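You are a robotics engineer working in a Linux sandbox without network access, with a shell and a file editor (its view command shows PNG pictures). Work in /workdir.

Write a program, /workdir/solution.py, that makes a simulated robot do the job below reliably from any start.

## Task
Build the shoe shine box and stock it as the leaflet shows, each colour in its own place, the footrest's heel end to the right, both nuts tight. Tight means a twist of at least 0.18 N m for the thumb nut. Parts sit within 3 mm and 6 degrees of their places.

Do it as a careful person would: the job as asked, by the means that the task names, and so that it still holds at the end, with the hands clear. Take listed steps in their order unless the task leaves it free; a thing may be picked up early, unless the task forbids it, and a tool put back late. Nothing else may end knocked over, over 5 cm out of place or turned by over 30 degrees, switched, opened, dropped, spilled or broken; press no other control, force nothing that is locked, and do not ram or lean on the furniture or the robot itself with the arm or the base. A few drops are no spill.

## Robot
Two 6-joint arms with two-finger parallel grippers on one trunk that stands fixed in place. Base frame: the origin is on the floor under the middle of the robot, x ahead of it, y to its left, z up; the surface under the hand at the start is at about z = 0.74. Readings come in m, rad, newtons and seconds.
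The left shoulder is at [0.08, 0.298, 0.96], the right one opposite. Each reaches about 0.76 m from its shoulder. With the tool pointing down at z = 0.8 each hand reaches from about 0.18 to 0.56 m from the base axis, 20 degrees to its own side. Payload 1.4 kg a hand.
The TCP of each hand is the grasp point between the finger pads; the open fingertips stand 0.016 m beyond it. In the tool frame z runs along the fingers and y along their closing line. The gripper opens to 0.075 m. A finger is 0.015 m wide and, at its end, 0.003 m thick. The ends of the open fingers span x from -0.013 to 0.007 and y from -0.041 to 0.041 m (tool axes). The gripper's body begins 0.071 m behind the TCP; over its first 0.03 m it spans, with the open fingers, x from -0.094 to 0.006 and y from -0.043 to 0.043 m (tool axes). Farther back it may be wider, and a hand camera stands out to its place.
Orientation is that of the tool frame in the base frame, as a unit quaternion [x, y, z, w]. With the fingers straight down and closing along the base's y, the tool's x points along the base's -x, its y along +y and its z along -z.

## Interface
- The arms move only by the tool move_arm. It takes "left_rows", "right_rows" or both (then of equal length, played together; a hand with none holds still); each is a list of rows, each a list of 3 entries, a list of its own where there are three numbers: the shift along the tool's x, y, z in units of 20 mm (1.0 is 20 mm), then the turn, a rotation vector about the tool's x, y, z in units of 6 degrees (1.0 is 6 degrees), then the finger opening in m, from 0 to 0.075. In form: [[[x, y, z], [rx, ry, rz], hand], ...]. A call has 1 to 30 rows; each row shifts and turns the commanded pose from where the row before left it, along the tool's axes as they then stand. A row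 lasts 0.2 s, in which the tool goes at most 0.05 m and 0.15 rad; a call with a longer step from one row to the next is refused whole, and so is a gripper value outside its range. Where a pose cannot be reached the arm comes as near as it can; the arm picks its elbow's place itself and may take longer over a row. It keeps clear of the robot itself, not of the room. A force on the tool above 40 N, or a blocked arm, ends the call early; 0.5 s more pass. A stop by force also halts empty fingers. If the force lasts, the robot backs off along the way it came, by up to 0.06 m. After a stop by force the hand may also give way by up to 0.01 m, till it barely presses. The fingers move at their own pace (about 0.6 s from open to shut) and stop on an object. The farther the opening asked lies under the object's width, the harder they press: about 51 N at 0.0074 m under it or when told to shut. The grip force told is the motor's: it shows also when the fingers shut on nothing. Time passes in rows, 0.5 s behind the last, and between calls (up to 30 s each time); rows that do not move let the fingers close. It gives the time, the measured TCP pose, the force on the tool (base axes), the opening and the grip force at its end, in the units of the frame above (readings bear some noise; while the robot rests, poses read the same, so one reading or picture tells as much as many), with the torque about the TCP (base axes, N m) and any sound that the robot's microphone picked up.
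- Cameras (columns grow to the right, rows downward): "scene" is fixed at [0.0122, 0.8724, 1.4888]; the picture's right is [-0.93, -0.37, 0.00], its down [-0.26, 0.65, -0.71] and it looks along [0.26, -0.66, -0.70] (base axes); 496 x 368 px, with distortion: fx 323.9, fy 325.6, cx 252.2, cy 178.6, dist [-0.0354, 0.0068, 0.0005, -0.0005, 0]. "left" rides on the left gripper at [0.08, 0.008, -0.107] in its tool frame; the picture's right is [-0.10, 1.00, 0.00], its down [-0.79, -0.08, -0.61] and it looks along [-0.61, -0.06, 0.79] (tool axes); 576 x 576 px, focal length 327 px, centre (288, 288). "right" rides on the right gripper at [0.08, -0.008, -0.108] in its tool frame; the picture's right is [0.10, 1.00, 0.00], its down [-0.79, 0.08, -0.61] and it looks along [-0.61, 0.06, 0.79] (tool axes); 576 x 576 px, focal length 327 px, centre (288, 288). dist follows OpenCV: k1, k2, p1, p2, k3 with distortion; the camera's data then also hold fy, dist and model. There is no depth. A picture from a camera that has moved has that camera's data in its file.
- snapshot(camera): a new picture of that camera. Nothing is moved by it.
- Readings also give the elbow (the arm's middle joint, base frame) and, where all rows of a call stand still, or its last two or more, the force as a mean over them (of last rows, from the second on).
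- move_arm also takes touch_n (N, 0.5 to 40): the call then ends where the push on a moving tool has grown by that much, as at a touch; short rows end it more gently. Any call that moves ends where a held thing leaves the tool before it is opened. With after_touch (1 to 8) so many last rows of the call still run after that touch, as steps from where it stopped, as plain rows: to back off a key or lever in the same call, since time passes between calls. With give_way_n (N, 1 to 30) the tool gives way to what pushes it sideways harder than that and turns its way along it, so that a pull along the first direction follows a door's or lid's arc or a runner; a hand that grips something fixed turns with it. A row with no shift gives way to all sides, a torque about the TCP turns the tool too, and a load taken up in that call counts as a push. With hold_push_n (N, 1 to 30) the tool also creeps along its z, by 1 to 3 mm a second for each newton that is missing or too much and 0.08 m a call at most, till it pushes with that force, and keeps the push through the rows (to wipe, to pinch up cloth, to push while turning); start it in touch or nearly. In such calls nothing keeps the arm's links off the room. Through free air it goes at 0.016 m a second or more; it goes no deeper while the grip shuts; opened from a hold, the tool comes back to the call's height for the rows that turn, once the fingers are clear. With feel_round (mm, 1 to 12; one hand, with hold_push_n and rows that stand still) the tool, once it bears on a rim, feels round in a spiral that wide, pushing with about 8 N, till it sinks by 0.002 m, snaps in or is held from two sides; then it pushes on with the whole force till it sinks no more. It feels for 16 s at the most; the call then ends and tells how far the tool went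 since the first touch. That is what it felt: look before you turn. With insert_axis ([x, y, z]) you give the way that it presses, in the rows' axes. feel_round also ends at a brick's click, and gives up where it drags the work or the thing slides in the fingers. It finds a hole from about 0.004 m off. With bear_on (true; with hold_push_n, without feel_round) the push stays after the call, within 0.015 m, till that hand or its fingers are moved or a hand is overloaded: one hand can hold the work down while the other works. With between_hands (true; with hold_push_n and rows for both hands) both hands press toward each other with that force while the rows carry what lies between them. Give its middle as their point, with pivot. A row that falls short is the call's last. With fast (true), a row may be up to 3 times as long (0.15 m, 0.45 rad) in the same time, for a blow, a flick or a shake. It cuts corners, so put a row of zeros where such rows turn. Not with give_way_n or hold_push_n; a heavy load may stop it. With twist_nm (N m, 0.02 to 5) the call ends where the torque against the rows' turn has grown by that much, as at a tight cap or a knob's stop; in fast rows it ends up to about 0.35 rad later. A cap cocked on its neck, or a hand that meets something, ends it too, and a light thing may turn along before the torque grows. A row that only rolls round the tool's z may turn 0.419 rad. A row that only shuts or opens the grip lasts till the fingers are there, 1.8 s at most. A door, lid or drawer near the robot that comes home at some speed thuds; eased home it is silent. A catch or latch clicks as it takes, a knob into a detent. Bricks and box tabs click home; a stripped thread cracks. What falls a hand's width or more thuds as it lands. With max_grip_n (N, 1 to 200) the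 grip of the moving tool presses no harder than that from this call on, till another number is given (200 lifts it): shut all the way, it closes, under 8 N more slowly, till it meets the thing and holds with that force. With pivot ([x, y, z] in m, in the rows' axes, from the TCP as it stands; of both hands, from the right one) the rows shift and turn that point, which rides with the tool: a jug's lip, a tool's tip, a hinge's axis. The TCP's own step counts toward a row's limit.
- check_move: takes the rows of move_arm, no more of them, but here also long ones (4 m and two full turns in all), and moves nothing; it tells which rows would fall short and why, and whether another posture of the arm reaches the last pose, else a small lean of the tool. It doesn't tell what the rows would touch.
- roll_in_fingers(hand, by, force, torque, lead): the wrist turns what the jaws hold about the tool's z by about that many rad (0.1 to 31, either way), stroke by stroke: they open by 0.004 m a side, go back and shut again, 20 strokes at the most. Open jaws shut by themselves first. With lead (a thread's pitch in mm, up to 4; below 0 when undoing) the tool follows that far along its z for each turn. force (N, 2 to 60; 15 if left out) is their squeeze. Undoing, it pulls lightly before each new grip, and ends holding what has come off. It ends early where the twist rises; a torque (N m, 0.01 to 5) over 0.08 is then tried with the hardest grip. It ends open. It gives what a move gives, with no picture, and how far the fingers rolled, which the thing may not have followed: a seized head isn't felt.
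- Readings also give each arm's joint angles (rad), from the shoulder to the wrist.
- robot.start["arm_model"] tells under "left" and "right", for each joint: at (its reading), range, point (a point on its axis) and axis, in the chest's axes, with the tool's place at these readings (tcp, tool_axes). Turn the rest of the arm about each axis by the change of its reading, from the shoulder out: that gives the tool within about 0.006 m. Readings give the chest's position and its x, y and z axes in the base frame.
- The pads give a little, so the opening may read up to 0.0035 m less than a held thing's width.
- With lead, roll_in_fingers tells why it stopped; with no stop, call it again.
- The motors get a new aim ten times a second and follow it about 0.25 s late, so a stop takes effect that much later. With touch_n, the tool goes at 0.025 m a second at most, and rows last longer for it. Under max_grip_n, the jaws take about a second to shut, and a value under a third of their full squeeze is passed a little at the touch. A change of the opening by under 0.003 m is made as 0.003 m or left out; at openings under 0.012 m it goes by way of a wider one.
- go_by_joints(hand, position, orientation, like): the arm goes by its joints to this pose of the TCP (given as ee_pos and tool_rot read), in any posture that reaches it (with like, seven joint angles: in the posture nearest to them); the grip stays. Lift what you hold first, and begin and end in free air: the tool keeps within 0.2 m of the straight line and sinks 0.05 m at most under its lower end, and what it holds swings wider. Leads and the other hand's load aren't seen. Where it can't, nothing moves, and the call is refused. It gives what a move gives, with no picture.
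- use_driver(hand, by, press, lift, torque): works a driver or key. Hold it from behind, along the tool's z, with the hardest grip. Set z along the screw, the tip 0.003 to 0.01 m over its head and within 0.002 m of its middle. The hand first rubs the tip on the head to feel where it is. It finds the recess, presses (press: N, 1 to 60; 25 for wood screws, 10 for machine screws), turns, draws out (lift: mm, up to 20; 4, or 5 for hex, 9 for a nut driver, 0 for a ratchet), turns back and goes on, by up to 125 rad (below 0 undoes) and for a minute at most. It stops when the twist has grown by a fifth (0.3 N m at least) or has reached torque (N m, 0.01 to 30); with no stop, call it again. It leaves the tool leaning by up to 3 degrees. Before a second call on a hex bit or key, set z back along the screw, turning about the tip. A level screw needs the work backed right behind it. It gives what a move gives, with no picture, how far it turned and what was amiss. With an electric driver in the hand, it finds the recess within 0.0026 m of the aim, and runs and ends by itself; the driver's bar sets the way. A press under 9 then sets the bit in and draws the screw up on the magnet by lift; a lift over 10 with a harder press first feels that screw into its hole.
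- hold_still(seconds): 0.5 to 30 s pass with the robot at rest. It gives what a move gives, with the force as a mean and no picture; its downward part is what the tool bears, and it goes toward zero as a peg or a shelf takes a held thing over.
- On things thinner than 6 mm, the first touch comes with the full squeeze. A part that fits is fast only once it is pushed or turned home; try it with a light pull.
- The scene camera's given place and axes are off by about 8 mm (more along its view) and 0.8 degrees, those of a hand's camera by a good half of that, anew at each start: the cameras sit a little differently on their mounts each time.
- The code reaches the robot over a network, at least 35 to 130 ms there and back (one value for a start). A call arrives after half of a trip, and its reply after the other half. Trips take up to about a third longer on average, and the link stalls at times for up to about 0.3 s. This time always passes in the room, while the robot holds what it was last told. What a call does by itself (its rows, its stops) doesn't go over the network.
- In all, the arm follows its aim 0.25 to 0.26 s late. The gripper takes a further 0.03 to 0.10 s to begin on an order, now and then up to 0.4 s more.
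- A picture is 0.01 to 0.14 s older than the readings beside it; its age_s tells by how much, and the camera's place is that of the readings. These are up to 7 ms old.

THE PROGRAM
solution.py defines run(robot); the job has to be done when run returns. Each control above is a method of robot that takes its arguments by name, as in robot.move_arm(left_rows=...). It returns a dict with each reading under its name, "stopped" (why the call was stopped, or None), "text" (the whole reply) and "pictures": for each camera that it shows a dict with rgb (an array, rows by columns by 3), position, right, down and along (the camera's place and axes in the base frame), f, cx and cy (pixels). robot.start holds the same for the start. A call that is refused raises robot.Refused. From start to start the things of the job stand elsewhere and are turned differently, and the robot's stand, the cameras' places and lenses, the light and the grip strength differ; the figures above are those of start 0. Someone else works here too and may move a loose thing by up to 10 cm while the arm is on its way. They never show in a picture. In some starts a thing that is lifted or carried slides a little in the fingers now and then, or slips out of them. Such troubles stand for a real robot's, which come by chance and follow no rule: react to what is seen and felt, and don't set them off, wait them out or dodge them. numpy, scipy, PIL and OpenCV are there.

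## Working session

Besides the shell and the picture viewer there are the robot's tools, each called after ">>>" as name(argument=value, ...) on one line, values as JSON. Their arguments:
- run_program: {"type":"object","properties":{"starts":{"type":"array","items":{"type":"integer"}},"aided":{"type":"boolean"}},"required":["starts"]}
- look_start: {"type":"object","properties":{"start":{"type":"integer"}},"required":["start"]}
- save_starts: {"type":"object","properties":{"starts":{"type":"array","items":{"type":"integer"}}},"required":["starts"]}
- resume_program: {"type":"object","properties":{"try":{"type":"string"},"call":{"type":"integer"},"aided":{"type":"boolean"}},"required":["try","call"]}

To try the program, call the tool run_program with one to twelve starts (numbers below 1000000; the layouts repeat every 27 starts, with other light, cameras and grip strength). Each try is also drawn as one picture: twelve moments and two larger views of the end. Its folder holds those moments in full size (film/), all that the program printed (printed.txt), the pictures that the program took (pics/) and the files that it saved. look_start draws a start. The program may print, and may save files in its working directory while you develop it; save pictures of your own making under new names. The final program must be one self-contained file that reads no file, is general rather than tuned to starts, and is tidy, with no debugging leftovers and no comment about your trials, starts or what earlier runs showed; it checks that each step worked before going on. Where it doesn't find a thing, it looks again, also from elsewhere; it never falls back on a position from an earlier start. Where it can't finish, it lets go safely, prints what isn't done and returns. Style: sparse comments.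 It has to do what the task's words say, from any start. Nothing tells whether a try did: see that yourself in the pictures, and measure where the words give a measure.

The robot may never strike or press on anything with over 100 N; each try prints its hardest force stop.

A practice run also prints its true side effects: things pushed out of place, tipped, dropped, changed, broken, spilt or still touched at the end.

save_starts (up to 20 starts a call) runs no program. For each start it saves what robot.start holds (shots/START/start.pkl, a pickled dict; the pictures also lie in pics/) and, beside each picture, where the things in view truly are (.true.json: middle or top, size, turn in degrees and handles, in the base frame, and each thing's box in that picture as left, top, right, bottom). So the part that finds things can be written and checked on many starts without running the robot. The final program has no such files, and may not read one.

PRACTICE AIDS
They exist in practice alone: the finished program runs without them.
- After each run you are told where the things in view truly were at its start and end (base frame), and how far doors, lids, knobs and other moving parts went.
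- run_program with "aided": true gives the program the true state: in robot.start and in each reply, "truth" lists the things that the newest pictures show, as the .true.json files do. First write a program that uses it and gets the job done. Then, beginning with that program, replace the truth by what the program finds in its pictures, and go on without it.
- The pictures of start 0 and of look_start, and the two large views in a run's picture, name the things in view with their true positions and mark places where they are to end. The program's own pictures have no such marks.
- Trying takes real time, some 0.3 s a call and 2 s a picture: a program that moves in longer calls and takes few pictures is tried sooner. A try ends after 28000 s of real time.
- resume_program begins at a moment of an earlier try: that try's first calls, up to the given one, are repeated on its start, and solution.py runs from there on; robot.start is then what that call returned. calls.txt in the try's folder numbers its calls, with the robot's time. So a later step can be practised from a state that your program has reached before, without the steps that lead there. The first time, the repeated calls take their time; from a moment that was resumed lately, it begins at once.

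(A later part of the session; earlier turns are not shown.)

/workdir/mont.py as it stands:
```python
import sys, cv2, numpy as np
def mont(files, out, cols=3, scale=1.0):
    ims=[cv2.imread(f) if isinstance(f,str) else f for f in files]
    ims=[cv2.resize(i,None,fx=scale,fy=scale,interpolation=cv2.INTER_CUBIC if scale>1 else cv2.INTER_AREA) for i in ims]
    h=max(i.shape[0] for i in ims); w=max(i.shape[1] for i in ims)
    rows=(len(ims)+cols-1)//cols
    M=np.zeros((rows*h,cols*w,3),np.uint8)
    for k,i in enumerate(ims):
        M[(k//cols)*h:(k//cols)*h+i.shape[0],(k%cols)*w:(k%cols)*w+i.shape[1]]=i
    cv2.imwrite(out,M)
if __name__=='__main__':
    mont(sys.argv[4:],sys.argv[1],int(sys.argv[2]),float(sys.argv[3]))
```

```bash
cd /workdir; cat src/g_plan.py
```

```text
# ---------------------------------------------------------------- planning

PICK_GAP, FREE_GAP, BRINK = 0.012, 0.006, -0.232
Leg = namedtuple('Leg', 'merit arm grasp width skew twin spot taker', defaults=(None, None, (0, 0), np.eye(4), None, None))

# By how many degrees of lean and yaw the jaws may miss being square; shutting them squares the part.
SQUARE, SLIGHT, WIDE = ((0, 0),), ((0, 0), (-5, 0), (5, 0), (0, -5), (0, 5)), tuple(itertools.product((0, -12, 12), (0, -18, 18)))


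class Trouble(Exception):
    """A step failed, and may be tried again."""


class Lost(Exception):
    """The job cannot go on."""


def least_gap(points, radii, bodies, cap=0.03):
    """For each row of balls, its distance from the table and the (shape, pose) bodies, up to the cap."""
    gaps = np.minimum(points[..., 2] - TABLE - radii, cap)
    radii = np.broadcast_to(radii, gaps.shape)
    lo, hi = points.min((0, 1)) - cap - radii.max(), points.max((0, 1)) + cap + radii.max()
    for shape, pose in bodies:
        middle, half = apply(pose, shape.middle), (shape.hi - shape.lo) / 2
        if np.all(np.abs(middle - (lo + hi) / 2) < (hi - lo) / 2 + np.abs(pose[:3, :3]) @ half):
            local = (points - middle) @ pose[:3, :3]
            out = np.maximum(np.abs(local) - half, 0)
            outer = np.sqrt((out * out).sum(-1))
            near = outer - radii < gaps
            if near.any():
                d = shape.distance(local[near] + shape.middle)
                gaps[near] = np.minimum(gaps[near], np.where(d > 0, np.maximum(d, outer[near]), d) - radii[near])
    return gaps.min(1)


def skewed(tools, lean, yaw):
    if not lean and not yaw:
        return tools
    pads, tools = tools[..., :3, 3] + PAD * tools[..., :3, 2], np.array(tools)
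    heading = about(2, np.arctan2(tools[..., 1, 1], tools[..., 0, 1]))
    tools[..., :3, :3] = about(2, yaw * DEG) @ heading @ about(1, lean * DEG) @ np.swapaxes(heading, -1, -2) @ tools[..., :3, :3]
    tools[..., :3, 3] = pads - PAD * tools[..., :3, 2]
    return tools


def opening_for(width, gap, skew):
    return min(width + gap + 0.0007 * math.hypot(*skew), OPEN)


@cache
def lookout_grid():
    """Joint angles from which a hand's camera overlooks the table."""
    poses = np.array([frame(R=turn(EZ * swing * DEG)) @ tool_down(out, 0, z, yaw, pitch)
                      for swing in range(-65, 61, 12) for out in (0.17, 0.23, 0.29, 0.35, 0.41, 0.47) for z in (0.0, 0.07)
                      for yaw in range(-100, 101, 25) for pitch in (0, 12, 24, 36)])
    angles, room = solve_chain(poses)
    return angles[room > 0.1]


@cache
def make_zone(radius_mm, height_mm):
    s = Shape(None)
    s.rod(0, 0, 0, height_mm, radius_mm, ends=(0, 0), weight=0)
    return s.done()


@cache
def make_unseen():
    """Where things may stand before they have been found."""
    s = Shape(None)
    s.block(100, 1000, -900, 900, 740, 895, edges=False)
    s.block(640, 1000, -500, 500, 740, 1010, edges=False)
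    s.solid([(x, y, z) for x, y in ((-200, -720), (1000, -390), (1000, -1200), (-200, -1200)) for z in (740, 1700)])
    return s.done()


@cache
def make_fence():
    """What lies beyond the right end of the table, in the aisle's frame."""
    s = Shape(None)
    s.block(-1000, 1000, -1400, -750, 0, 1000, edges=False)
    return s.done()


class Planner(World):
    surveyed, daring, rng = False, False, np.random.default_rng(0)

    def solids(self, *but):
        fence = [(make_fence(), self.aisle)] if self.surveyed else []
        return [(t.shape, t.pose) for t in self.known(*but)] + [(make_trunk(), np.eye(4))] + fence

    def obstacles(self, arm, *but):
        unseen = [] if self.surveyed else [(make_unseen(), np.eye(4))]
        return self.solids(arm.held, *but) + unseen + self.other(arm).bodies(radius_mm=54)

    def clearance(self, arm, angles, bodies, gap=None):
        """How far the arm, with what it holds, keeps from the bodies at each row of joint angles."""
        T, joints, axes = chain(angles)
        balls = hand_balls(round((arm.gap if gap is None else gap) / MM))
        if arm.held:
            skin = apply(arm.held.local, arm.held.shape.skin[:160])
            balls = np.vstack([balls, np.c_[skin, np.full(len(skin), 2 * MM)]])
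        links = [joints[:, 2] + k * (joints[:, 3] - joints[:, 2]) for k in np.linspace(0, 1, 6)] + [joints[:, 4] + MOTOR * axes[:, 4]]
        points = np.concatenate([carried(T, balls[:, :3]), np.stack(links, 1)], 1)
        return least_gap(apply(arm.stand, points), np.r_[balls[:, 3], [0.045] * len(links)], bodies)

    def lifted(self, arm, angles, height):
        """Joint angles that hold the hand higher, tipped outward where it must be."""
        T, axis = raised(arm.tool_at(angles), height), chain(angles)[2][1]
        options, room = arm.solve(np.array([nudged(T, np.r_[0, 0, 0, -axis * tip * DEG]) for tip in range(0, 50, 4)]))
        return np.clip(options[np.argmax(np.minimum(room, 0.04))], *arm.limits(0.02))

    def route(self, arm, goal, gap, wary=(), margin=0.022):
        """Corners of a free way to the goal's joint angles."""
        start, bodies, rng = arm.angles, self.obstacles(arm) + list(wary), np.random.default_rng(0)
        ends = self.clearance(arm, np.array([start, goal]), bodies, gap)

        def shortfall(vias):
            path = between([start] + vias + [goal])
            way = np.r_[0, np.cumsum(np.linalg.norm(np.diff(chain(path)[0][:, :3, 3], axis=0), axis=1))]
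            need = np.minimum(margin, np.minimum(ends[0] + 0.15 * way, ends[1] + 0.15 * (way[-1] - way)) - 0.002)
            return (need - self.clearance(arm, path, bodies, gap)).max()

        def candidates():
            yield []
            lifts = sorted(itertools.product((0, 0.025, 0.05, 0.09, 0.14), repeat=2), key=sum)[1:]
            for a, b in lifts:
                yield [self.lifted(arm, angles, h) for angles, h in ((start, a), (goal, b)) if h]
            for _ in range(120):
                a, b = (self.lifted(arm, angles, rng.uniform(0, 0.15)) for angles in (start, goal))
                middle = np.clip((a + b) / 2 + rng.normal(size=6) * (0.3, 0.25, 0.2, 0.15, 0.1, 0.4), *arm.limits(0.05))
                yield [a, self.lifted(arm, middle, rng.uniform(0, 0.08)), b]

        best = margin - 0.007, None
        for vias in candidates():
            best = min(best, (shortfall(vias), vias), key=lambda b: b[0])
            if best[0] <= 0:
                break
        if best[1] is None and wary:
            return self.route(arm, goal, gap)
        if best[1] is None:
            raise Trouble(f'no free way for the {arm.name} arm')
        return np.array(best[1] + [goal])

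    def lookout(self, arm, points, views, near, face=None):
        """Joint angles from which the points, or their face, are best seen in a way that the views do not yet show."""
        angles = lookout_grid()
        tools = arm.tool_at(angles)
        cameras = tools @ arm.lens
        rays = points - cameras[:, None, :3, 3]
        x, far = rays @ cameras[:, :3, :3], np.linalg.norm(rays, axis=2)
        u, v = (x[..., k] / np.maximum(x[..., 2], 0.01) for k in (0, 1))
        worth = ((np.abs(u) < 0.8) & (v > -0.8) & (v < np.where(np.abs(u) < 0.17 * (not arm.held), 0.25, -0.17))) / np.maximum(far, near) ** 1.5
        if face is not None:
            worth *= (rays @ face / far) ** 2
        for view in views:
            angle = np.arccos(np.clip((rays * unit(points - view.eye)).sum(2) / far, -1, 1))
            worth *= 1 - view.sees(points, view.robot(), 15) * np.clip(0.95 - angle, 0.3, 1)
            worth[np.linalg.norm(cameras[:, :3, 3] - view.eye, axis=1) < 0.05] *= 0.3
        merit = worth.mean(1) * (1 - 0.04 * np.abs(angles - arm.angles).sum(1))
        merit[(tools[:, 0, 3] > 0.5) | (tools[:, 1, 3] * arm.side < 0.0)] = 0
        order = np.argsort(-merit)[:240]
        free = np.minimum(self.clearance(arm, angles[order], self.obstacles(arm), OPEN), 0.025)
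        order = order[free >= free.max()][:30]

        def unhidden(k):
            hidden = [shape.hides(apply(inv(T), cameras[k, :3, 3]), apply(inv(T), points), 0) for shape, T in self.other(arm).bodies()]
            return merit[k] * (1 - np.any(hidden, 0).mean())

        return angles[max(order, key=unhidden)]

    def hand_fit(self, arm, part, grips, pose, gap, skews=SQUARE, gone=()):
        """For each of the grips, how well it suits the part at this pose (below zero: not at all), and with which skew and twin."""
        square = pose @ part.twins[:, None] @ grips.grasps
        tools = np.array([skewed(square, *skew) for skew in skews])
        room = np.minimum(arm.solve(tools)[1], arm.solve(raised(tools, 0.03))[1] + 0.03)
        least_room, least_free = (0.02, -0.0015) if part.holder or self.daring else (0.05, 0.0009)
        merit = np.where((room > least_room) & (np.abs(square[..., 2, 1]) < 0.7), 0.3 + np.minimum(room, 0.3), -1.0)
        bodies = self.solids(part, *gone) + [(part.shape, pose)] * (len(grips.widths) > 1)
        for k, (lean, yaw) in enumerate(skews):
            for width in np.unique(grips.widths):
                balls = hand_balls(round(opening_for(width, gap, (lean, yaw)) / MM))
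                for height, worth in ((0, 70), (0.01, 20), (0.035, 20)):
                    ok = (merit[k] > 0) & (grips.widths == width)
                    if ok.any():
                        free = least_gap(carried(raised(tools[k][ok], height), balls[:, :3]), balls[:, 3] * 1.06, bodies, 0.006)
                        merit[k][ok] = np.where(free > least_free, merit[k][ok] + free * worth, -1)
            merit[k] *= 1 - 0.012 * math.hypot(lean, yaw) - 0.001 * (lean ** 2 + yaw ** 2)
        merit = merit.reshape(-1, len(grips.widths))
        return (merit.max(0), *np.divmod(merit.argmax(0), part.folds))

    def free_spots(self, part):
        """Poses in which the part can stand clear of everything else."""
        gaps, skin = self.floor_plan(part), part.shape.skin
        yaws = np.arange(0, 2 * math.pi / part.folds - 0.01, math.pi / 6)
        poses = np.array([flat(x, y, 0, yaw) for x in np.arange(0.24, 0.64, 0.02) for y in np.arange(-0.5, 0.51, 0.02) for yaw in yaws])
        poses = poses[gaps(carried(poses, skin[:60])).min(1) > 0.014]
        poses[:, 2, 3] = [self.ground(xy) for xy in poses[:, :2, 3]]
        return poses

    def choices(self, part):
        """The grips and skews with which the part may be taken as it lies."""
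        if part.holder:
            return Grips(inv(part.local)[None], np.array([part.holder.gap]), np.zeros(1)), SQUARE
        skews = SQUARE if part.folds == ROUND and part.upright else WIDE if self.daring else SLIGHT
        return part.usual if part.upright and not self.daring else part.spare, skews

    def ease(self, part, pose, gone=()):
        """How well a hand can take the part at this pose; below zero: not at all."""
        grips, skews = self.choices(part)
        return max(self.hand_fit(arm, part, grips, pose, PICK_GAP, skews, gone)[0].max() for arm in self.arms)

    def blocker(self, part, end):
        """A part that has to be set aside before a hand can take or push this one, or put it at the end."""
        movable = [p for p in self.known(part) if p in self.parts and (p.seat is None or p.kind in STOCK)]

        def fewest(pose, works):
            middle = apply(pose, part.shape.middle)
            near = sorted(movable, key=lambda p: np.linalg.norm(apply(p.pose, p.shape.skin) - middle - 0.03 * EZ, axis=1).min())[:4]
            return next((gone for n in range(3) for gone in itertools.combinations(near, n) if works(gone)), None)

        gone = fewest(part.pose, lambda gone: self.ease(part, part.pose, gone) > 0)
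        if gone is None:
            gone = fewest(part.pose, lambda gone: self.plan_push(part, gone))
        gone = gone or fewest(end, lambda gone: any(self.hand_fit(arm, part, part.usual, end, FREE_GAP, SQUARE, gone)[0].max() > 0 for arm in self.arms))
        return gone[0] if gone else None

    def swings(self, part):
        """Ways to swing a block by a square push near the end of a side: its poses, the spots pushed and the way they face."""
        centre, half = apply(part.pose, part.shape.middle), (part.shape.hi - part.shape.lo) / 2
        sides = (part.pose[:3, :3] * half).T[np.argsort(np.abs(part.pose[2, :3]))[:2]] * (1, 1, 0)
        for (a, b), i, j in itertools.product((sides, sides[::-1]), (1, -1), (1, -1)):
            face, lever = i * a, j * (b - 0.01 * unit(b))
            pivot = frame(centre - lever * (a @ a + b @ b) / (lever @ lever))
            step = np.sign(cross(face, lever)[2]) * 0.01 / norm(centre + lever - pivot[:3, 3])
            moves = np.array([pivot @ flat(0, 0, 0, k * step) @ inv(pivot) for k in range(-1, 14)])
            for n in (4, 5, 7, 9, 11, 13, 15):
                yield moves[:n] @ part.pose, carried(moves[:n], (centre + face + lever)[None])[:, 0], moves[:n, :3, :3] @ unit(face)

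    def pusher(self, arm, part, bodies, poses, spots, faces):
        """Poses of the shut tool that keep its tip on the spots or hooked over the edge above them, and their merit."""
        balls, heights = hand_balls(0), apply(part.pose, part.shape.skin)[:, 2]
        tips, rest, floor, top = balls[balls[:, 2] > -0.002], balls[:, 2] < -0.008, heights.min(), heights.max()
        heading = math.atan2(*(spots[0] - arm.stand[:3, 3])[1::-1]) / DEG
        ups = (0.018, 0.026, 0.034, 0.042) + (top - floor - 0.0065, top - floor - 0.01) * (part.kind == 'carton')
        options = np.array(list(itertools.product(ups, range(-40, 41, 10), (0, 20, 35, 45, 55, 62, 68, 75), (0, -45, 45, -80, 80))))
        tools = np.array([[tool_down(0, 0, 0, heading + yaw, tilt) @ flat(0, 0, 0, roll * DEG)] * len(spots) for _, yaw, tilt, roll in options])
        tools[..., 2, 3] += floor + options[:, :1] - (tools[..., 2, :3] @ tips[:, :3].T - tips[:, 3]).min(2)
        hooked, points = floor + options[:, 0] > top - 0.011, carried(tools[:, 0], tips[:, :3])
        proud = np.where(points[..., 2:] - 0.8 * tips[:, 3:] < top, points @ -faces.T + tips[:, 3:], -1)
        touching = np.take_along_axis(points, proud.argmax(1)[..., None], 1)
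        tools[..., :2, 3] += (spots + tips[proud.argmax(1), 3:] * faces - touching)[..., :2]
        tools[hooked, 0] = (tools[hooked, 0] + 3 * tools[hooked, 1]) / 4
        room = np.minimum(arm.solve(tools)[1].min(1), arm.solve(raised(tools[:, 0], 0.03))[1] + 0.03)
        tipping = np.where(hooked, 1.8 - 80 * (top - floor - options[:, 0]), options[:, 0] / ((spots[1] - apply(part.pose, part.shape.middle)) @ faces[1]))
        free = np.where((room > 0.04) & (tipping < 1.6) & (~hooked | ((tools[:, 0, :3, 2] @ faces.T).min(1) > 0.2)), 0.004, -1)
        for k in range(0, len(spots), 2):
            if (ok := free > 0).any():
                points = carried(tools[ok, k], balls[:, :3])
                free[ok] = np.min([free[ok], least_gap(points, balls[:, 3], bodies, 0.008) - 0.004,
                                   least_gap(points[:, rest], balls[rest, 3], [(part.shape, poses[k])], 0.004) + 0.0005], 0)
        merit = np.where(free > 0, 1 + np.minimum(room, 0.25) + 60 * free - 0.5 * tipping - 0.001 * np.abs(options[:, 3]), -1)
        return merit.max(), tools[merit.argmax()]

    def stretch(self, pose):
        """How much too far out a wrist has to go to take a block lengthwise."""
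        return max(min(norm((apply(pose, k * EX) - arm.stand[:3, 3])[:2]) for arm in self.arms for k in (0.17, -0.17)) - 0.53, 0)

    def plan_push(self, part, gone=()):
        """The arm, tool poses and part poses of a push that makes an awkward block easier to take; None if there is none."""
        def worth(pose):
            return max(self.ease(part, pose, gone), 0) - 15 * self.stretch(pose)

        if part.holder or part.kind not in LOOSE or (now := worth(part.pose)) > 0.55:
            return None
        gaps, options = self.floor_plan(part, *gone), []
        for poses, spots, faces in self.swings(part):
            if gaps(carried(poses[2:], part.shape.skin[:60])).min() > 0.006 and (gain := worth(poses[-1]) - now) > 0.2:
                for arm in self.arms:
                    merit, tools = self.pusher(arm, part, self.solids(part, *gone), poses, spots, faces)
                    options += [(2 * gain + merit - 0.01 * len(poses), arm, tools, poses[1:])] if merit > 0 else []
        return max(options, key=lambda option: option[0])[1:] if options else None

    def roomy_spots(self, part):
        spots = self.free_spots(part)
        out = np.min([np.linalg.norm(spots[:, :2, 3] - arm.stand[:2, 3], axis=1) for arm in self.arms], 0)
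        cost = 0.5 * np.abs(out - 0.35) + 0.1 * np.linalg.norm(spots[:, :2, 3] - part.pose[:2, 3], axis=1) + self.rng.uniform(0, 0.02, len(spots))
        return spots[np.argsort(cost - np.minimum(self.floor_plan(part)(spots[:, :3, 3]), 0.11))[:20]]

    def lying_spots(self, part):
        """Roomy spots with the part on one of its sides."""
        rests = [frame(R=turn(axis * k * math.pi / 2)) @ frame(-part.shape.middle) for axis in (EX, EY) for k in (1, -1)]
        return [spot @ raised(rest, -apply(rest, part.shape.skin)[:, 2].min()) for spot in self.roomy_spots(part)[:10] for rest in rests]

    def plan(self, part, end, stops, direct=True):
        """The next leg of the part's way: to the end, to a spot where it is taken anew, or into the other hand."""
        holder, (grips, skews) = part.holder, self.choices(part)
        if holder:
            picks = {arm: (np.array([1.0 if arm is holder else -1.0]), [0], [0]) for arm in self.arms}
        else:
            picks = {arm: self.hand_fit(arm, part, grips, part.pose, PICK_GAP, skews) for arm in self.arms}
        ends = {arm: self.hand_fit(arm, part, part.usual, end, FREE_GAP)[0] - part.usual.costs for arm in self.arms}
        able = [arm for arm in self.arms if picks[arm][0].max() > 0]

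        def first_leg(pose, spot):
            legs = [Leg(-9, None)]
            for arm in able:
                (pick, skew, here), (place, _, there) = picks[arm], self.hand_fit(arm, part, grips, pose, FREE_GAP)
                merit = np.where(np.minimum(pick, place) > 0, pick + place - grips.costs, -9)
                k = merit.argmax()
                twin = part.twins[here[k]]
                legs.append(Leg(merit[k], arm, twin @ grips.grasps[k], grips.widths[k], skews[skew[k]], part.twins[there[k]] @ inv(twin), spot))
            return max(legs, key=lambda leg: leg.merit)

        def second_leg(spot):
            fits = [(self.hand_fit(arm, part, part.usual, spot, PICK_GAP)[0], ends[arm]) for arm in self.arms]
            return max(np.where((pick > 0) & (place + part.usual.costs > 0), pick + place, -9).max() for pick, place in fits)

        def reached(arm, poses, grasps):
            return (arm.solve(poses[:, None, None] @ part.twins[::part.folds // 6 or 1, None] @ grasps)[1] > 0.1).any(1)

        leg = first_leg(end, None) if direct else Leg(-9, None)
        best = leg.merit + 0.5, leg
        if leg.merit > (0 if holder else 1.1):
            return leg
        spots = self.free_spots(part)
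        first = second = np.full(len(spots), 9.0)
        for arm in able:
            ok = picks[arm][0] > 0
            first = np.minimum(first, np.where(reached(arm, spots, grips.grasps[ok]), grips.costs[ok], 9).min(1))
        for arm in self.arms:
            ok = ends[arm] + part.usual.costs > 0
            second = np.minimum(second, np.where(reached(arm, spots, part.usual.grasps[ok]), part.usual.costs[ok], 9).min(1, initial=9))
        crowd = np.maximum(0.06 - self.floor_plan(part)(spots[:, :3, 3]), 0)
        detour = sum(np.linalg.norm(spots[:, :2, 3] - T[:2, 3], axis=1) for T in (part.pose, end))
        order = np.argsort(0.5 * first + second + 6 * crowd + detour + self.rng.uniform(0, 0.25, len(spots)))
        lying = self.lying_spots(part) if holder and self.daring else []
        for k, spot in enumerate([*stops, *spots[order[:24]], *lying]):
            leg = first_leg(spot, spot)
            if leg.merit > -9:
                merit = min(leg.merit + 1.5, second_leg(spot)) + 0.3 * (leg.merit - 1.5) + 0.6 * (k < len(stops))
                best = max(best, (max(merit, -8), leg), key=lambda option: option[0])
        if best[0] <= -8:
            legs = [self.handover(arm, part, grips, picks[arm], skews, ends[self.other(arm)]) for arm in able]
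            best = max([best] + [(leg.merit, leg) for leg in legs], key=lambda option: option[0])
        return best[1]

    def handover(self, giver, part, grips, picks, skews, ends):
        """The best leg that holds the part out in the air for the other hand."""
        taker, (pick, skew, here), back = self.other(giver), picks, frame(-0.04 * EZ)
        angles = self.rng.uniform(*giver.limits(0.15), (150000, 6))
        tools = giver.tool_at(angles)
        ok = (np.abs(tools[:, :3, 3] - (0.38, 0, 0.97)) < (0.13, 0.16, 0.08)).all(1) & (tools[:, 2, 2] < 0.3)
        angles, tools, options = angles[ok][:1200], tools[ok][:1200], []
        gives, takes = (np.argsort(-merit - self.rng.uniform(0, 0.4, len(merit))) for merit in (pick - grips.costs, ends + 0.1 * -part.usual.costs))
        for k in [k for k in gives if pick[k] > 0][:14]:
            grasp, hand = part.twins[here[k]] @ grips.grasps[k], make_hand(round(grips.widths[k] / MM) + 8)
            for j, twin in itertools.product(takes[:16], part.twins[::part.folds // 8 or 1]):
                D, balls = inv(grasp) @ twin @ part.usual.grasps[j], hand_balls(round((part.usual.widths[j] + PICK_GAP) / MM))
                points = carried(raised(np.array([D, D @ back, inv(back) @ D]), 2), balls[:, :3])
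                free = least_gap(points, balls[:, 3], [(shape, flat(0, 0, 2)) for shape in (hand, make_stalk())], 0.015).min()
                if free > 0.003:
                    room = np.minimum(np.minimum(taker.solve(tools @ D)[1], taker.solve(tools @ D @ back)[1]), giver.solve(tools @ back)[1])
                    for i in np.argsort(-room)[:3]:
                        if room[i] > 0.1:
                            merit = pick[k] - grips.costs[k] + 0.5 * ends[j] + 60 * free + 2 * min(room[i], 0.3)
                            options.append((merit, k, grasp, i, D, part.usual.widths[j]))
        fixed = self.solids(part)
        for merit, k, grasp, i, D, width in sorted(options, key=lambda option: -option[0])[:150]:
            pose, theirs = tools[i] @ inv(grasp), taker.solve(np.array([tools[i] @ D, tools[i] @ D @ back]))[0]
            if min(self.clearance(giver, angles[i:i + 1], fixed)[0], self.clearance(taker, theirs, fixed).min(),
                   self.clearance(taker, theirs, giver.bodies(angles[i], 50)[2:]).min(),
                   least_gap(apply(pose, part.shape.skin)[None], np.zeros(1), fixed)[0]) > 0.025:
                return Leg(merit, giver, grasp, grips.widths[k], skews[skew[k]], spot=pose, taker=Leg(merit, taker, grasp @ D, width))
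        return Leg(-9, None)

    def box_berth(self):
        """The pose, facing the robot, in which both arms reach the box best."""
        gaps, rim = self.floor_plan(self.box, *self.parts, front=BRINK), self.box.shape.skin
        poses = self.aisle @ np.array([flat(x, y, 0, yaw * DEG) for x in np.arange(-0.12, 0.1, 0.005)
                                       for y in np.arange(-0.04, 0.041, 0.01) for yaw in range(-114, -65, 4)])
        poses = np.concatenate([poses, [self.box.pose]])
        free, askew = gaps(carried(poses, rim)).min(1), wrap(np.arctan2(poses[:, 1, 0], poses[:, 0, 0]) + math.pi / 2)
        cost = 60 * np.maximum(0.016 - free, 0) + 20 * (free < 0.007) + askew ** 2
        for arm in self.arms:
            own, far, front = np.moveaxis(carried(poses, np.array([(-0.153, 0, 0), (0.14, -0.03, 0), (0.12, -0.063, 0)]) * (arm.side, 1, 1)), 1, 0)
            own, far = (np.linalg.norm((p - arm.stand[:3, 3])[:, :2], axis=1) for p in (own, far))
            cost += 150 * np.maximum(own - 0.4, 0) ** 2 + 10 * np.maximum(far - 0.5, 0) ** 2 + 100 * np.maximum(0.32 - front[:, 0], 0) ** 2
        cost[-1] -= 0.2
        return poses[cost.argmin()]

    def box_path(self, goal, gaps):
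        """Poses through which the box slides to the goal, and how far they keep from other things."""
        rng, rim = np.random.default_rng(0), self.box.shape.skin[:200]
        a = np.r_[self.box.pose[:2, 3], yaw_of(self.box.pose)]
        b = np.r_[goal[:2, 3], a[2] + wrap(yaw_of(goal) - a[2])]
        best = -np.inf, None, None
        for trial in range(400):
            spot = apply(self.aisle, rng.normal(size=3) * (0.03, 0.02, 0))[:2]
            vias = [np.r_[spot, a[2] + k * (b[2] - a[2])] for k in np.sort(rng.choice([0, 0.1, 0.25, 0.75, 0.9, 1], trial % 3, False))]
            way = between(np.array([a] + vias + [b]) * (1, 1, 0.16), 0.008)
            poses = np.tile(flat(0, 0, TABLE), (len(way), 1, 1))
            poses[:, :2, 3], poses[:, :3, :3] = way[:, :2], about(2, way[:, 2] / 0.16)
            free = gaps(carried(poses, rim)).min(1)
            least = (free + np.maximum(0.015 - free[0] - 0.002 * np.arange(len(free)), 0)).min()
            merit = min(least, 0.016) + 0.1 * np.minimum(free, 0.03).mean() - 0.0001 * len(way)
            best = max(best, (merit, poses, least), key=lambda row: row[0])
        return best[1:]

    def box_grip(self, path):
        """The arm and grasp that take the box farthest along the path, and how far."""
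        options, (grasps, widths, costs) = [], self.box.usual
        for arm in self.arms:
            fit = self.hand_fit(arm, self.box, self.box.usual, path[0], PICK_GAP)[0] - costs
            room = arm.solve(path[:, None] @ grasps)[1]
            lasts = np.cumprod(room > 0.08, axis=0).sum(0)
            options += [(lasts[k] / len(path) + 0.2 * fit[k], arm, k, lasts[k]) for k in np.flatnonzero((fit > 0) & (lasts > 1))]
        best = 0, None, None, 0
        for merit, arm, k, lasts in sorted(options, key=lambda o: -o[0])[:40]:
            if merit > best[0]:
                angles = arm.solve(path[:lasts] @ grasps[k])[0]
                free = np.cumprod(self.clearance(arm, angles, self.solids(self.box, *self.cargo), widths[k]) > 0.008).sum()
                best = max(best, (merit - (lasts - free) / len(path), arm, k, free), key=lambda o: o[0])
        if best[3] < 2:
            raise Trouble('the box cannot be reached')
        return best[1:]
```

```bash
cd /workdir; awk -F'[][]' '$2>=40 && $2<=150' runs/031_start94/log.txt | grep -v "track .* hand" | grep -v " glide " | grep -v "find " | cut -c1-200 | tail -70; ls runs/031_start94/pics | head -60 | tr '\n' ' '; cat vp.py
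```

```text
[87] track right box q 0.24 n 504 s 14 [-1.1  1.8  1.5  4.1  0.9  0.8]
[88] low [ 2.2 -5.8 39.2  7.3 -7.1  0.3]
[88]   inch [-0.1 -8.2  0. ] 9.5 [-21.1  26.6   0. ]
[89]   inch [ 0.3 -2.4 -0.1] 2.5 [-5.   9.7 -0. ]
[90]   inch [ 0.4 -1.1 -0.3] 3.4 [-0.   6.4 -5.6]
[91]   inch [ 0.3  0.2 -0.2] 8.6 [ 2.1  0.  -0. ]
[92]   inch [-0.2 -1.1 -0.2] 15.4 [-2.9  3.9 -0. ]
[93]   inch [-0.9 -1.3  0. ] -0.2 [-5.5  0.   0. ]
[94]   inch [-1.5 -2.5 -0.1] 8.5 [-9.9  3.2 -0. ]
[95]   inch [-0.6 -0.4 -0. ] 5.8 [-2.4 -0.  -0. ]
[96]   inch [-0.7 -1.  -0. ] 1.1 [-4.1  0.  -0. ]
[97]   inch [-2.4 -3.  -0.1] 2.8 [-13.4   0.   -0. ]
[98]   inch [ 0.3 -0.2 -0.1] 0.6 [ 0.  0. -0.]
[99]   sunk -0.5
[99] tried [ 0.7 -1.3 29.2  0.4  4.9 -3.7] [-5.   4.2 -0.4]
[100] wriggled [  3.2   2.8  29.7  20.9 -12.8  -4.2] [-1.4  2.7  1.6]
[102] wriggled [ 0.7 -2.2 28.7  0.1 -7.3 -6. ] [ 4.9 -4.   3.7]
[104] track left box q 0.93 n 258 s 9 [ 2.5  0.6 -0.5  3.6 -6.2  0.1]
[104] track left short divider q 0.89 n 101 s 1 [-0.4  0.   0.4  0.3 20.2  0.4]
[104] seen [  0.6  -4.8  28.9 -25.8  -7.4  -6.9]
[106] track left box q 0.92 n 291 s 8 [-3.6  3.2  0.3  1.3 -1.   6.9]
[106] track left stock tray q 0.78 n 31 s 22 [-0.7 -1.6  1.1 -2.3 -1.9 -2.6]
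[106] track left short divider q 0.88 n 101 s 1 [-0.2  0.1  0.4 -0.3  0.3 -0. ]
[108] track left box q 0.92 n 264 s 9 [ 2.8 -3.4  0.6 -0.4 -3.2 -4.7]
[108] track left short divider q 0.90 n 101 s 0 [-0.1 -0.  -0.   0.5  0.3 -0.2]
[110] track right box q 0.40 n 517 s 36 [-3.7  2.7  0.7  3.3  6.4 -2.4]
[111] low [-3.6 -3.1 32.9 -1.9  1.2 -0.2]
[111]   inch [-4.4 -3.9 -0. ] 3.2 [-20.8  -2.8  -0. ]
[112]   inch [-2.2 -1.2 -0.1] 6.3 [-8.  -3.3 -0. ]
[113]   inch [-0.6  0.4 -0.2] 8.0 [ 0.  -2.7 -0. ]
[114]   inch [ 0.5  0.1 -0.2] 9.5 [ 2.1  2.3 -0. ]
[115]   inch [ 1.2  0.8 -0.2] 12.8 [ 5.7  2.5 -0. ]
[116]   inch [-0.8 -0.5  0. ] 0.8 [-3.2 -0.   0. ]
[117]   inch [-1.1 -0.8  0. ] 4.2 [-4.9 -0.   0. ]
[118]   inch [-0.8  0.1 -0. ] 6.7 [-1.7 -3.1 -0. ]
[119]   inch [-0.2  0.2  0. ] 5.5 [-0. -0.  0.]
[120]   sunk -1.8
[120] tried [ 2.2  1.5 27.9 -2.8 -1.  -2. ] [ 4.7 -4.1  0.4]
[122] wriggled [-0.3  1.2 24.4  3.7  2.  -3.5] [ 4.9 -3.8 -0.2]
[123] down [-0.9 -0.6 -0.5 -0.8  4.3 -1.3] [ 2.6 -3.1  0.7]
[125] track left box q 0.91 n 207 s 2 [ 0.3  0.7 -0.   2.  -2.4  1. ]
[125] track left short divider q 0.83 n 44 s 1 [-0.3 -0.  -1.   0.6 -0.5 -0.1]
[125] seen [-0.1 -0.8 -0.7 -3.2  3.4 -2.6]
[128] track left box q 0.89 n 272 s 7 [ 2.1 -0.3 -0.7  2.5 -0.2 -3.3]
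[128] track left short divider q 0.87 n 82 s 5 [  0.8  -1.6  -0.2 -46.2   8.    0.3]
[130] track left box q 0.84 n 463 s 28 [-8.6  6.5  0.   0.2  2.2 20.1]
[130] track left stock tray q 0.79 n 121 s 2 [ 0.9  0.2 -0.  -0.2  0.5  1.9]
[130] track left short divider q 0.95 n 77 s 4 [-0.4  0.3 -0.6 13.6 -4.9 -0.1]
[130] RESULT short divider [  1.3  -0.7  -0.8  -3.8 -38.4  -2.5]
[130] saved s130 634s cpu 30s
[130] PLAN short divider 1.7 left [16.9  0.  22.8] 5.0 14.0 (5, 0) [540. 160. 740.] False
[132] track left parts tray q 0.68 n 116 s 12 [-1.6 -0.9 -0.1 -2.2  3.3 -4. ]
[132] track left box q 0.87 n 34 s 4 [ 0.6  0.1  0.1 -0.1 -0.2 -1.9]
[132] track left short divider q 0.87 n 90 s 11 [  0.2   1.7  -1.  -51.4  -0.4   3.9]
[133] at grasp short divider [ -9.   -2.4  11.4 -13.2  43.1  -6.4]
[133] gripped 20.8 0.1 [ -9.   -2.4  11.4 -13.2  43.1  -6.4]
[136] TROUBLE fitting the short divider the short divider was missed
[141] track left box q 0.92 n 249 s 4 [-0.1 -1.   0.8 -1.1 -1.1 -2.4]
[141] track left parts tray q 0.78 n 233 s 3 [ 0.3 -0.2  0.2  0.2 -0.9 -1.5]
[143] track left parts tray q 0.70 n 189 s 4 [ 0.5 -0.4  0.3 -0.1 -1.  -2.8]
[146] track left box q 0.92 n 206 s 1 [ 0.   0.4 -0.2  0.4  0.4  0.9]
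[146] track left parts tray q 0.72 n 289 s 4 [-0.   0.5  0.2  0.7 -0.5 -0.1]
[148] track left box q 0.85 n 281 s 9 [ 2.3  0.7  0.8  0.1 -2.4  2.4]
[148] track left parts tray q 0.71 n 260 s 11 [ 0.8  0.6  0.4  2.3 -3.1 -2.4]
[148] track left stock tray q 0.77 n 57 s 1 [-0.4 -0.1 -0.1  0.2 -0.3 -0.9]
[148] saved seek148 699s cpu 35s
[148] PLAN short divider 1.9 left [-16.9   0.   29.8] 5.0 14.0 (0, 0) [540. 160. 740.] False
[150] track left parts tray q 0.60 n 113 s 4 [-0.4  0.4  0.1  0.8 -0.  -1.3]
[150] track left box q 0.89 n 26 s 5 [ 0.7  0.2  0.2 -0.2 -0.2  0.3]
[150] track left short divider q 0.85 n 100 s 0 [ 0.4  0.3  0.   2.1 -3.9  6.3]
000_left.json 000_left.png 000_right.json 000_right.png 000_scene.json 000_scene.png 006_left.json 006_left.png 008_left.json 008_left.png 011_left.json 011_left.png 015_left.json 015_left.png 019_right.json 019_right.png 021_right.json 021_right.png 024_right.json 024_right.png 026_right.json 026_right.png 029_right.json 029_right.png 033_right.json 033_right.png 035_right.json 035_right.png 038_right.json 038_right.png 042_left.json 042_left.png 044_left.json 044_left.png 047_left.json 047_left.png 049_left.json 049_left.png 052_left.json 052_left.png 064_left.json 064_left.png 067_left.json 067_left.png 071_left.json 071_left.png 074_left.json 074_left.png 076_left.json 076_left.png 078_right.json 078_right.png 087_left.json 087_left.png 090_left.json 090_left.png 093_left.json 093_left.png 095_left.json 095_left.png import sys,glob,cv2,re,numpy as np
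from mont import mont
d=sorted(glob.glob('/workdir/runs/'+sys.argv[1]+'*'))[0];fs=sorted((f for f in glob.glob(d+'/pics/*.png') if 'scene' not in f),key=lambda f:int(f.split('/')[-1].split('_')[0]))
calls=[int(l.split()[0]) for l in open(d+'/calls.txt') if 'snapshot' in l]
fs=fs[len(fs)-len(calls):] if len(fs)>=len(calls) else fs; calls=calls[len(calls)-len(fs):]
ims=[]
for a in sys.argv[4:]:
    k=min((i for i,c in enumerate(calls) if c>=int(a)),default=len(calls)-1)
    im=np.ascontiguousarray(cv2.imread(fs[k])[:400][::-1,::-1]); cv2.putText(im,str(calls[k]),(5,390),0,0.8,(0,0,255),2); ims.append(im)
mont(ims,'/workdir/tmp/a.png',int(sys.argv[2]),float(sys.argv[3]))
```

```bash
cd /workdir; grep -n "snapshot" runs/031_start94/calls.txt | sed -n 17,50p | cut -c1-70 | awk '{printf "%s | ", $0}'; echo; awk -F'[][]' '$2>=40 && $2<=88' runs/031_start94/log.txt | grep -E "PLAN|at grasp|gripped|in hand|RESULT|TROUBLE" | cut -c1-200; python3 vp.py 031_start94 4 0.6 39 41 45 77 81 83 132 139 141 143 146 148
```

```text
41:41 101.5 s snapshot | 51:51 119.2 s snapshot | 53:53 124.3 s snapshot | 57:57 129.5 s snapshot | 59:59 137.7 s snapshot | 61:61 140.0 s snapshot | 63:63 144.4 s snapshot | 70:70 162.4 s snapshot | 73:73 165.6 s snapshot | 75:75 171.5 s snapshot | 77:77 176.3 s snapshot | 81:81 181.8 s snapshot | 83:83 187.7 s snapshot | 85:85 190.1 s snapshot | 87:87 194.8 s snapshot | 104:104 234.9 s snapshot | 106:106 237.4 s snapshot | 108:108 239.5 s snapshot | 110:110 244.2 s snapshot | 125:125 274.9 s snapshot | 128:128 278.1 s snapshot | 130:130 282.9 s snapshot | 132:132 289.3 s snapshot | 141:141 302.4 s snapshot | 143:143 307.6 s snapshot | 146:146 316.2 s snapshot | 148:148 319.6 s snapshot | 150:150 328.2 s snapshot | 159:159 340.7 s snapshot | 161:161 346.0 s snapshot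 | 164:164 354.6 s snapshot | 166:166 358.0 s snapshot | 168:168 366.5 s snapshot | 177:177 379.0 s snapshot | 
[42] at grasp box [0.7 2.2 0.5 1.6 0.9 1.9]
[43] gripped 9.0 53.9 [ 1.   0.7 -0.  -1.8 -0.7 -0.1]
[51] PLAN long divider 2.1 left [ 0.  0. 22.] 5.0 0.0 (0, 0) False False
[54] at grasp long divider [-1.4  0.1 -0.2  0.4  7.7  3.6]
[55] gripped 4.3 53.6 [-1.3  0.7 -0.4  5.3  8.4  2.4]
[57] in hand [-1.1 -0.2 -0.8 -4.9 -8.8 -2.9]
[75] RESULT long divider [-0.1 -0.3 -0.2  7.4  1.6 -0.1]
[75] PLAN short divider 1.9 left [14.   0.  29.9] 5.0 7.0 (5, 0) False False
[78] at grasp short divider [-0.8  0.1  1.6  2.1 -1.2  1.4]
[79] gripped 4.0 53.6 [-1.   0.8  1.5  4.7 -0.5 -1.7]
[81] in hand [-1.1 -0.2  1.3 -1.1 -0.6 -4.1]
```

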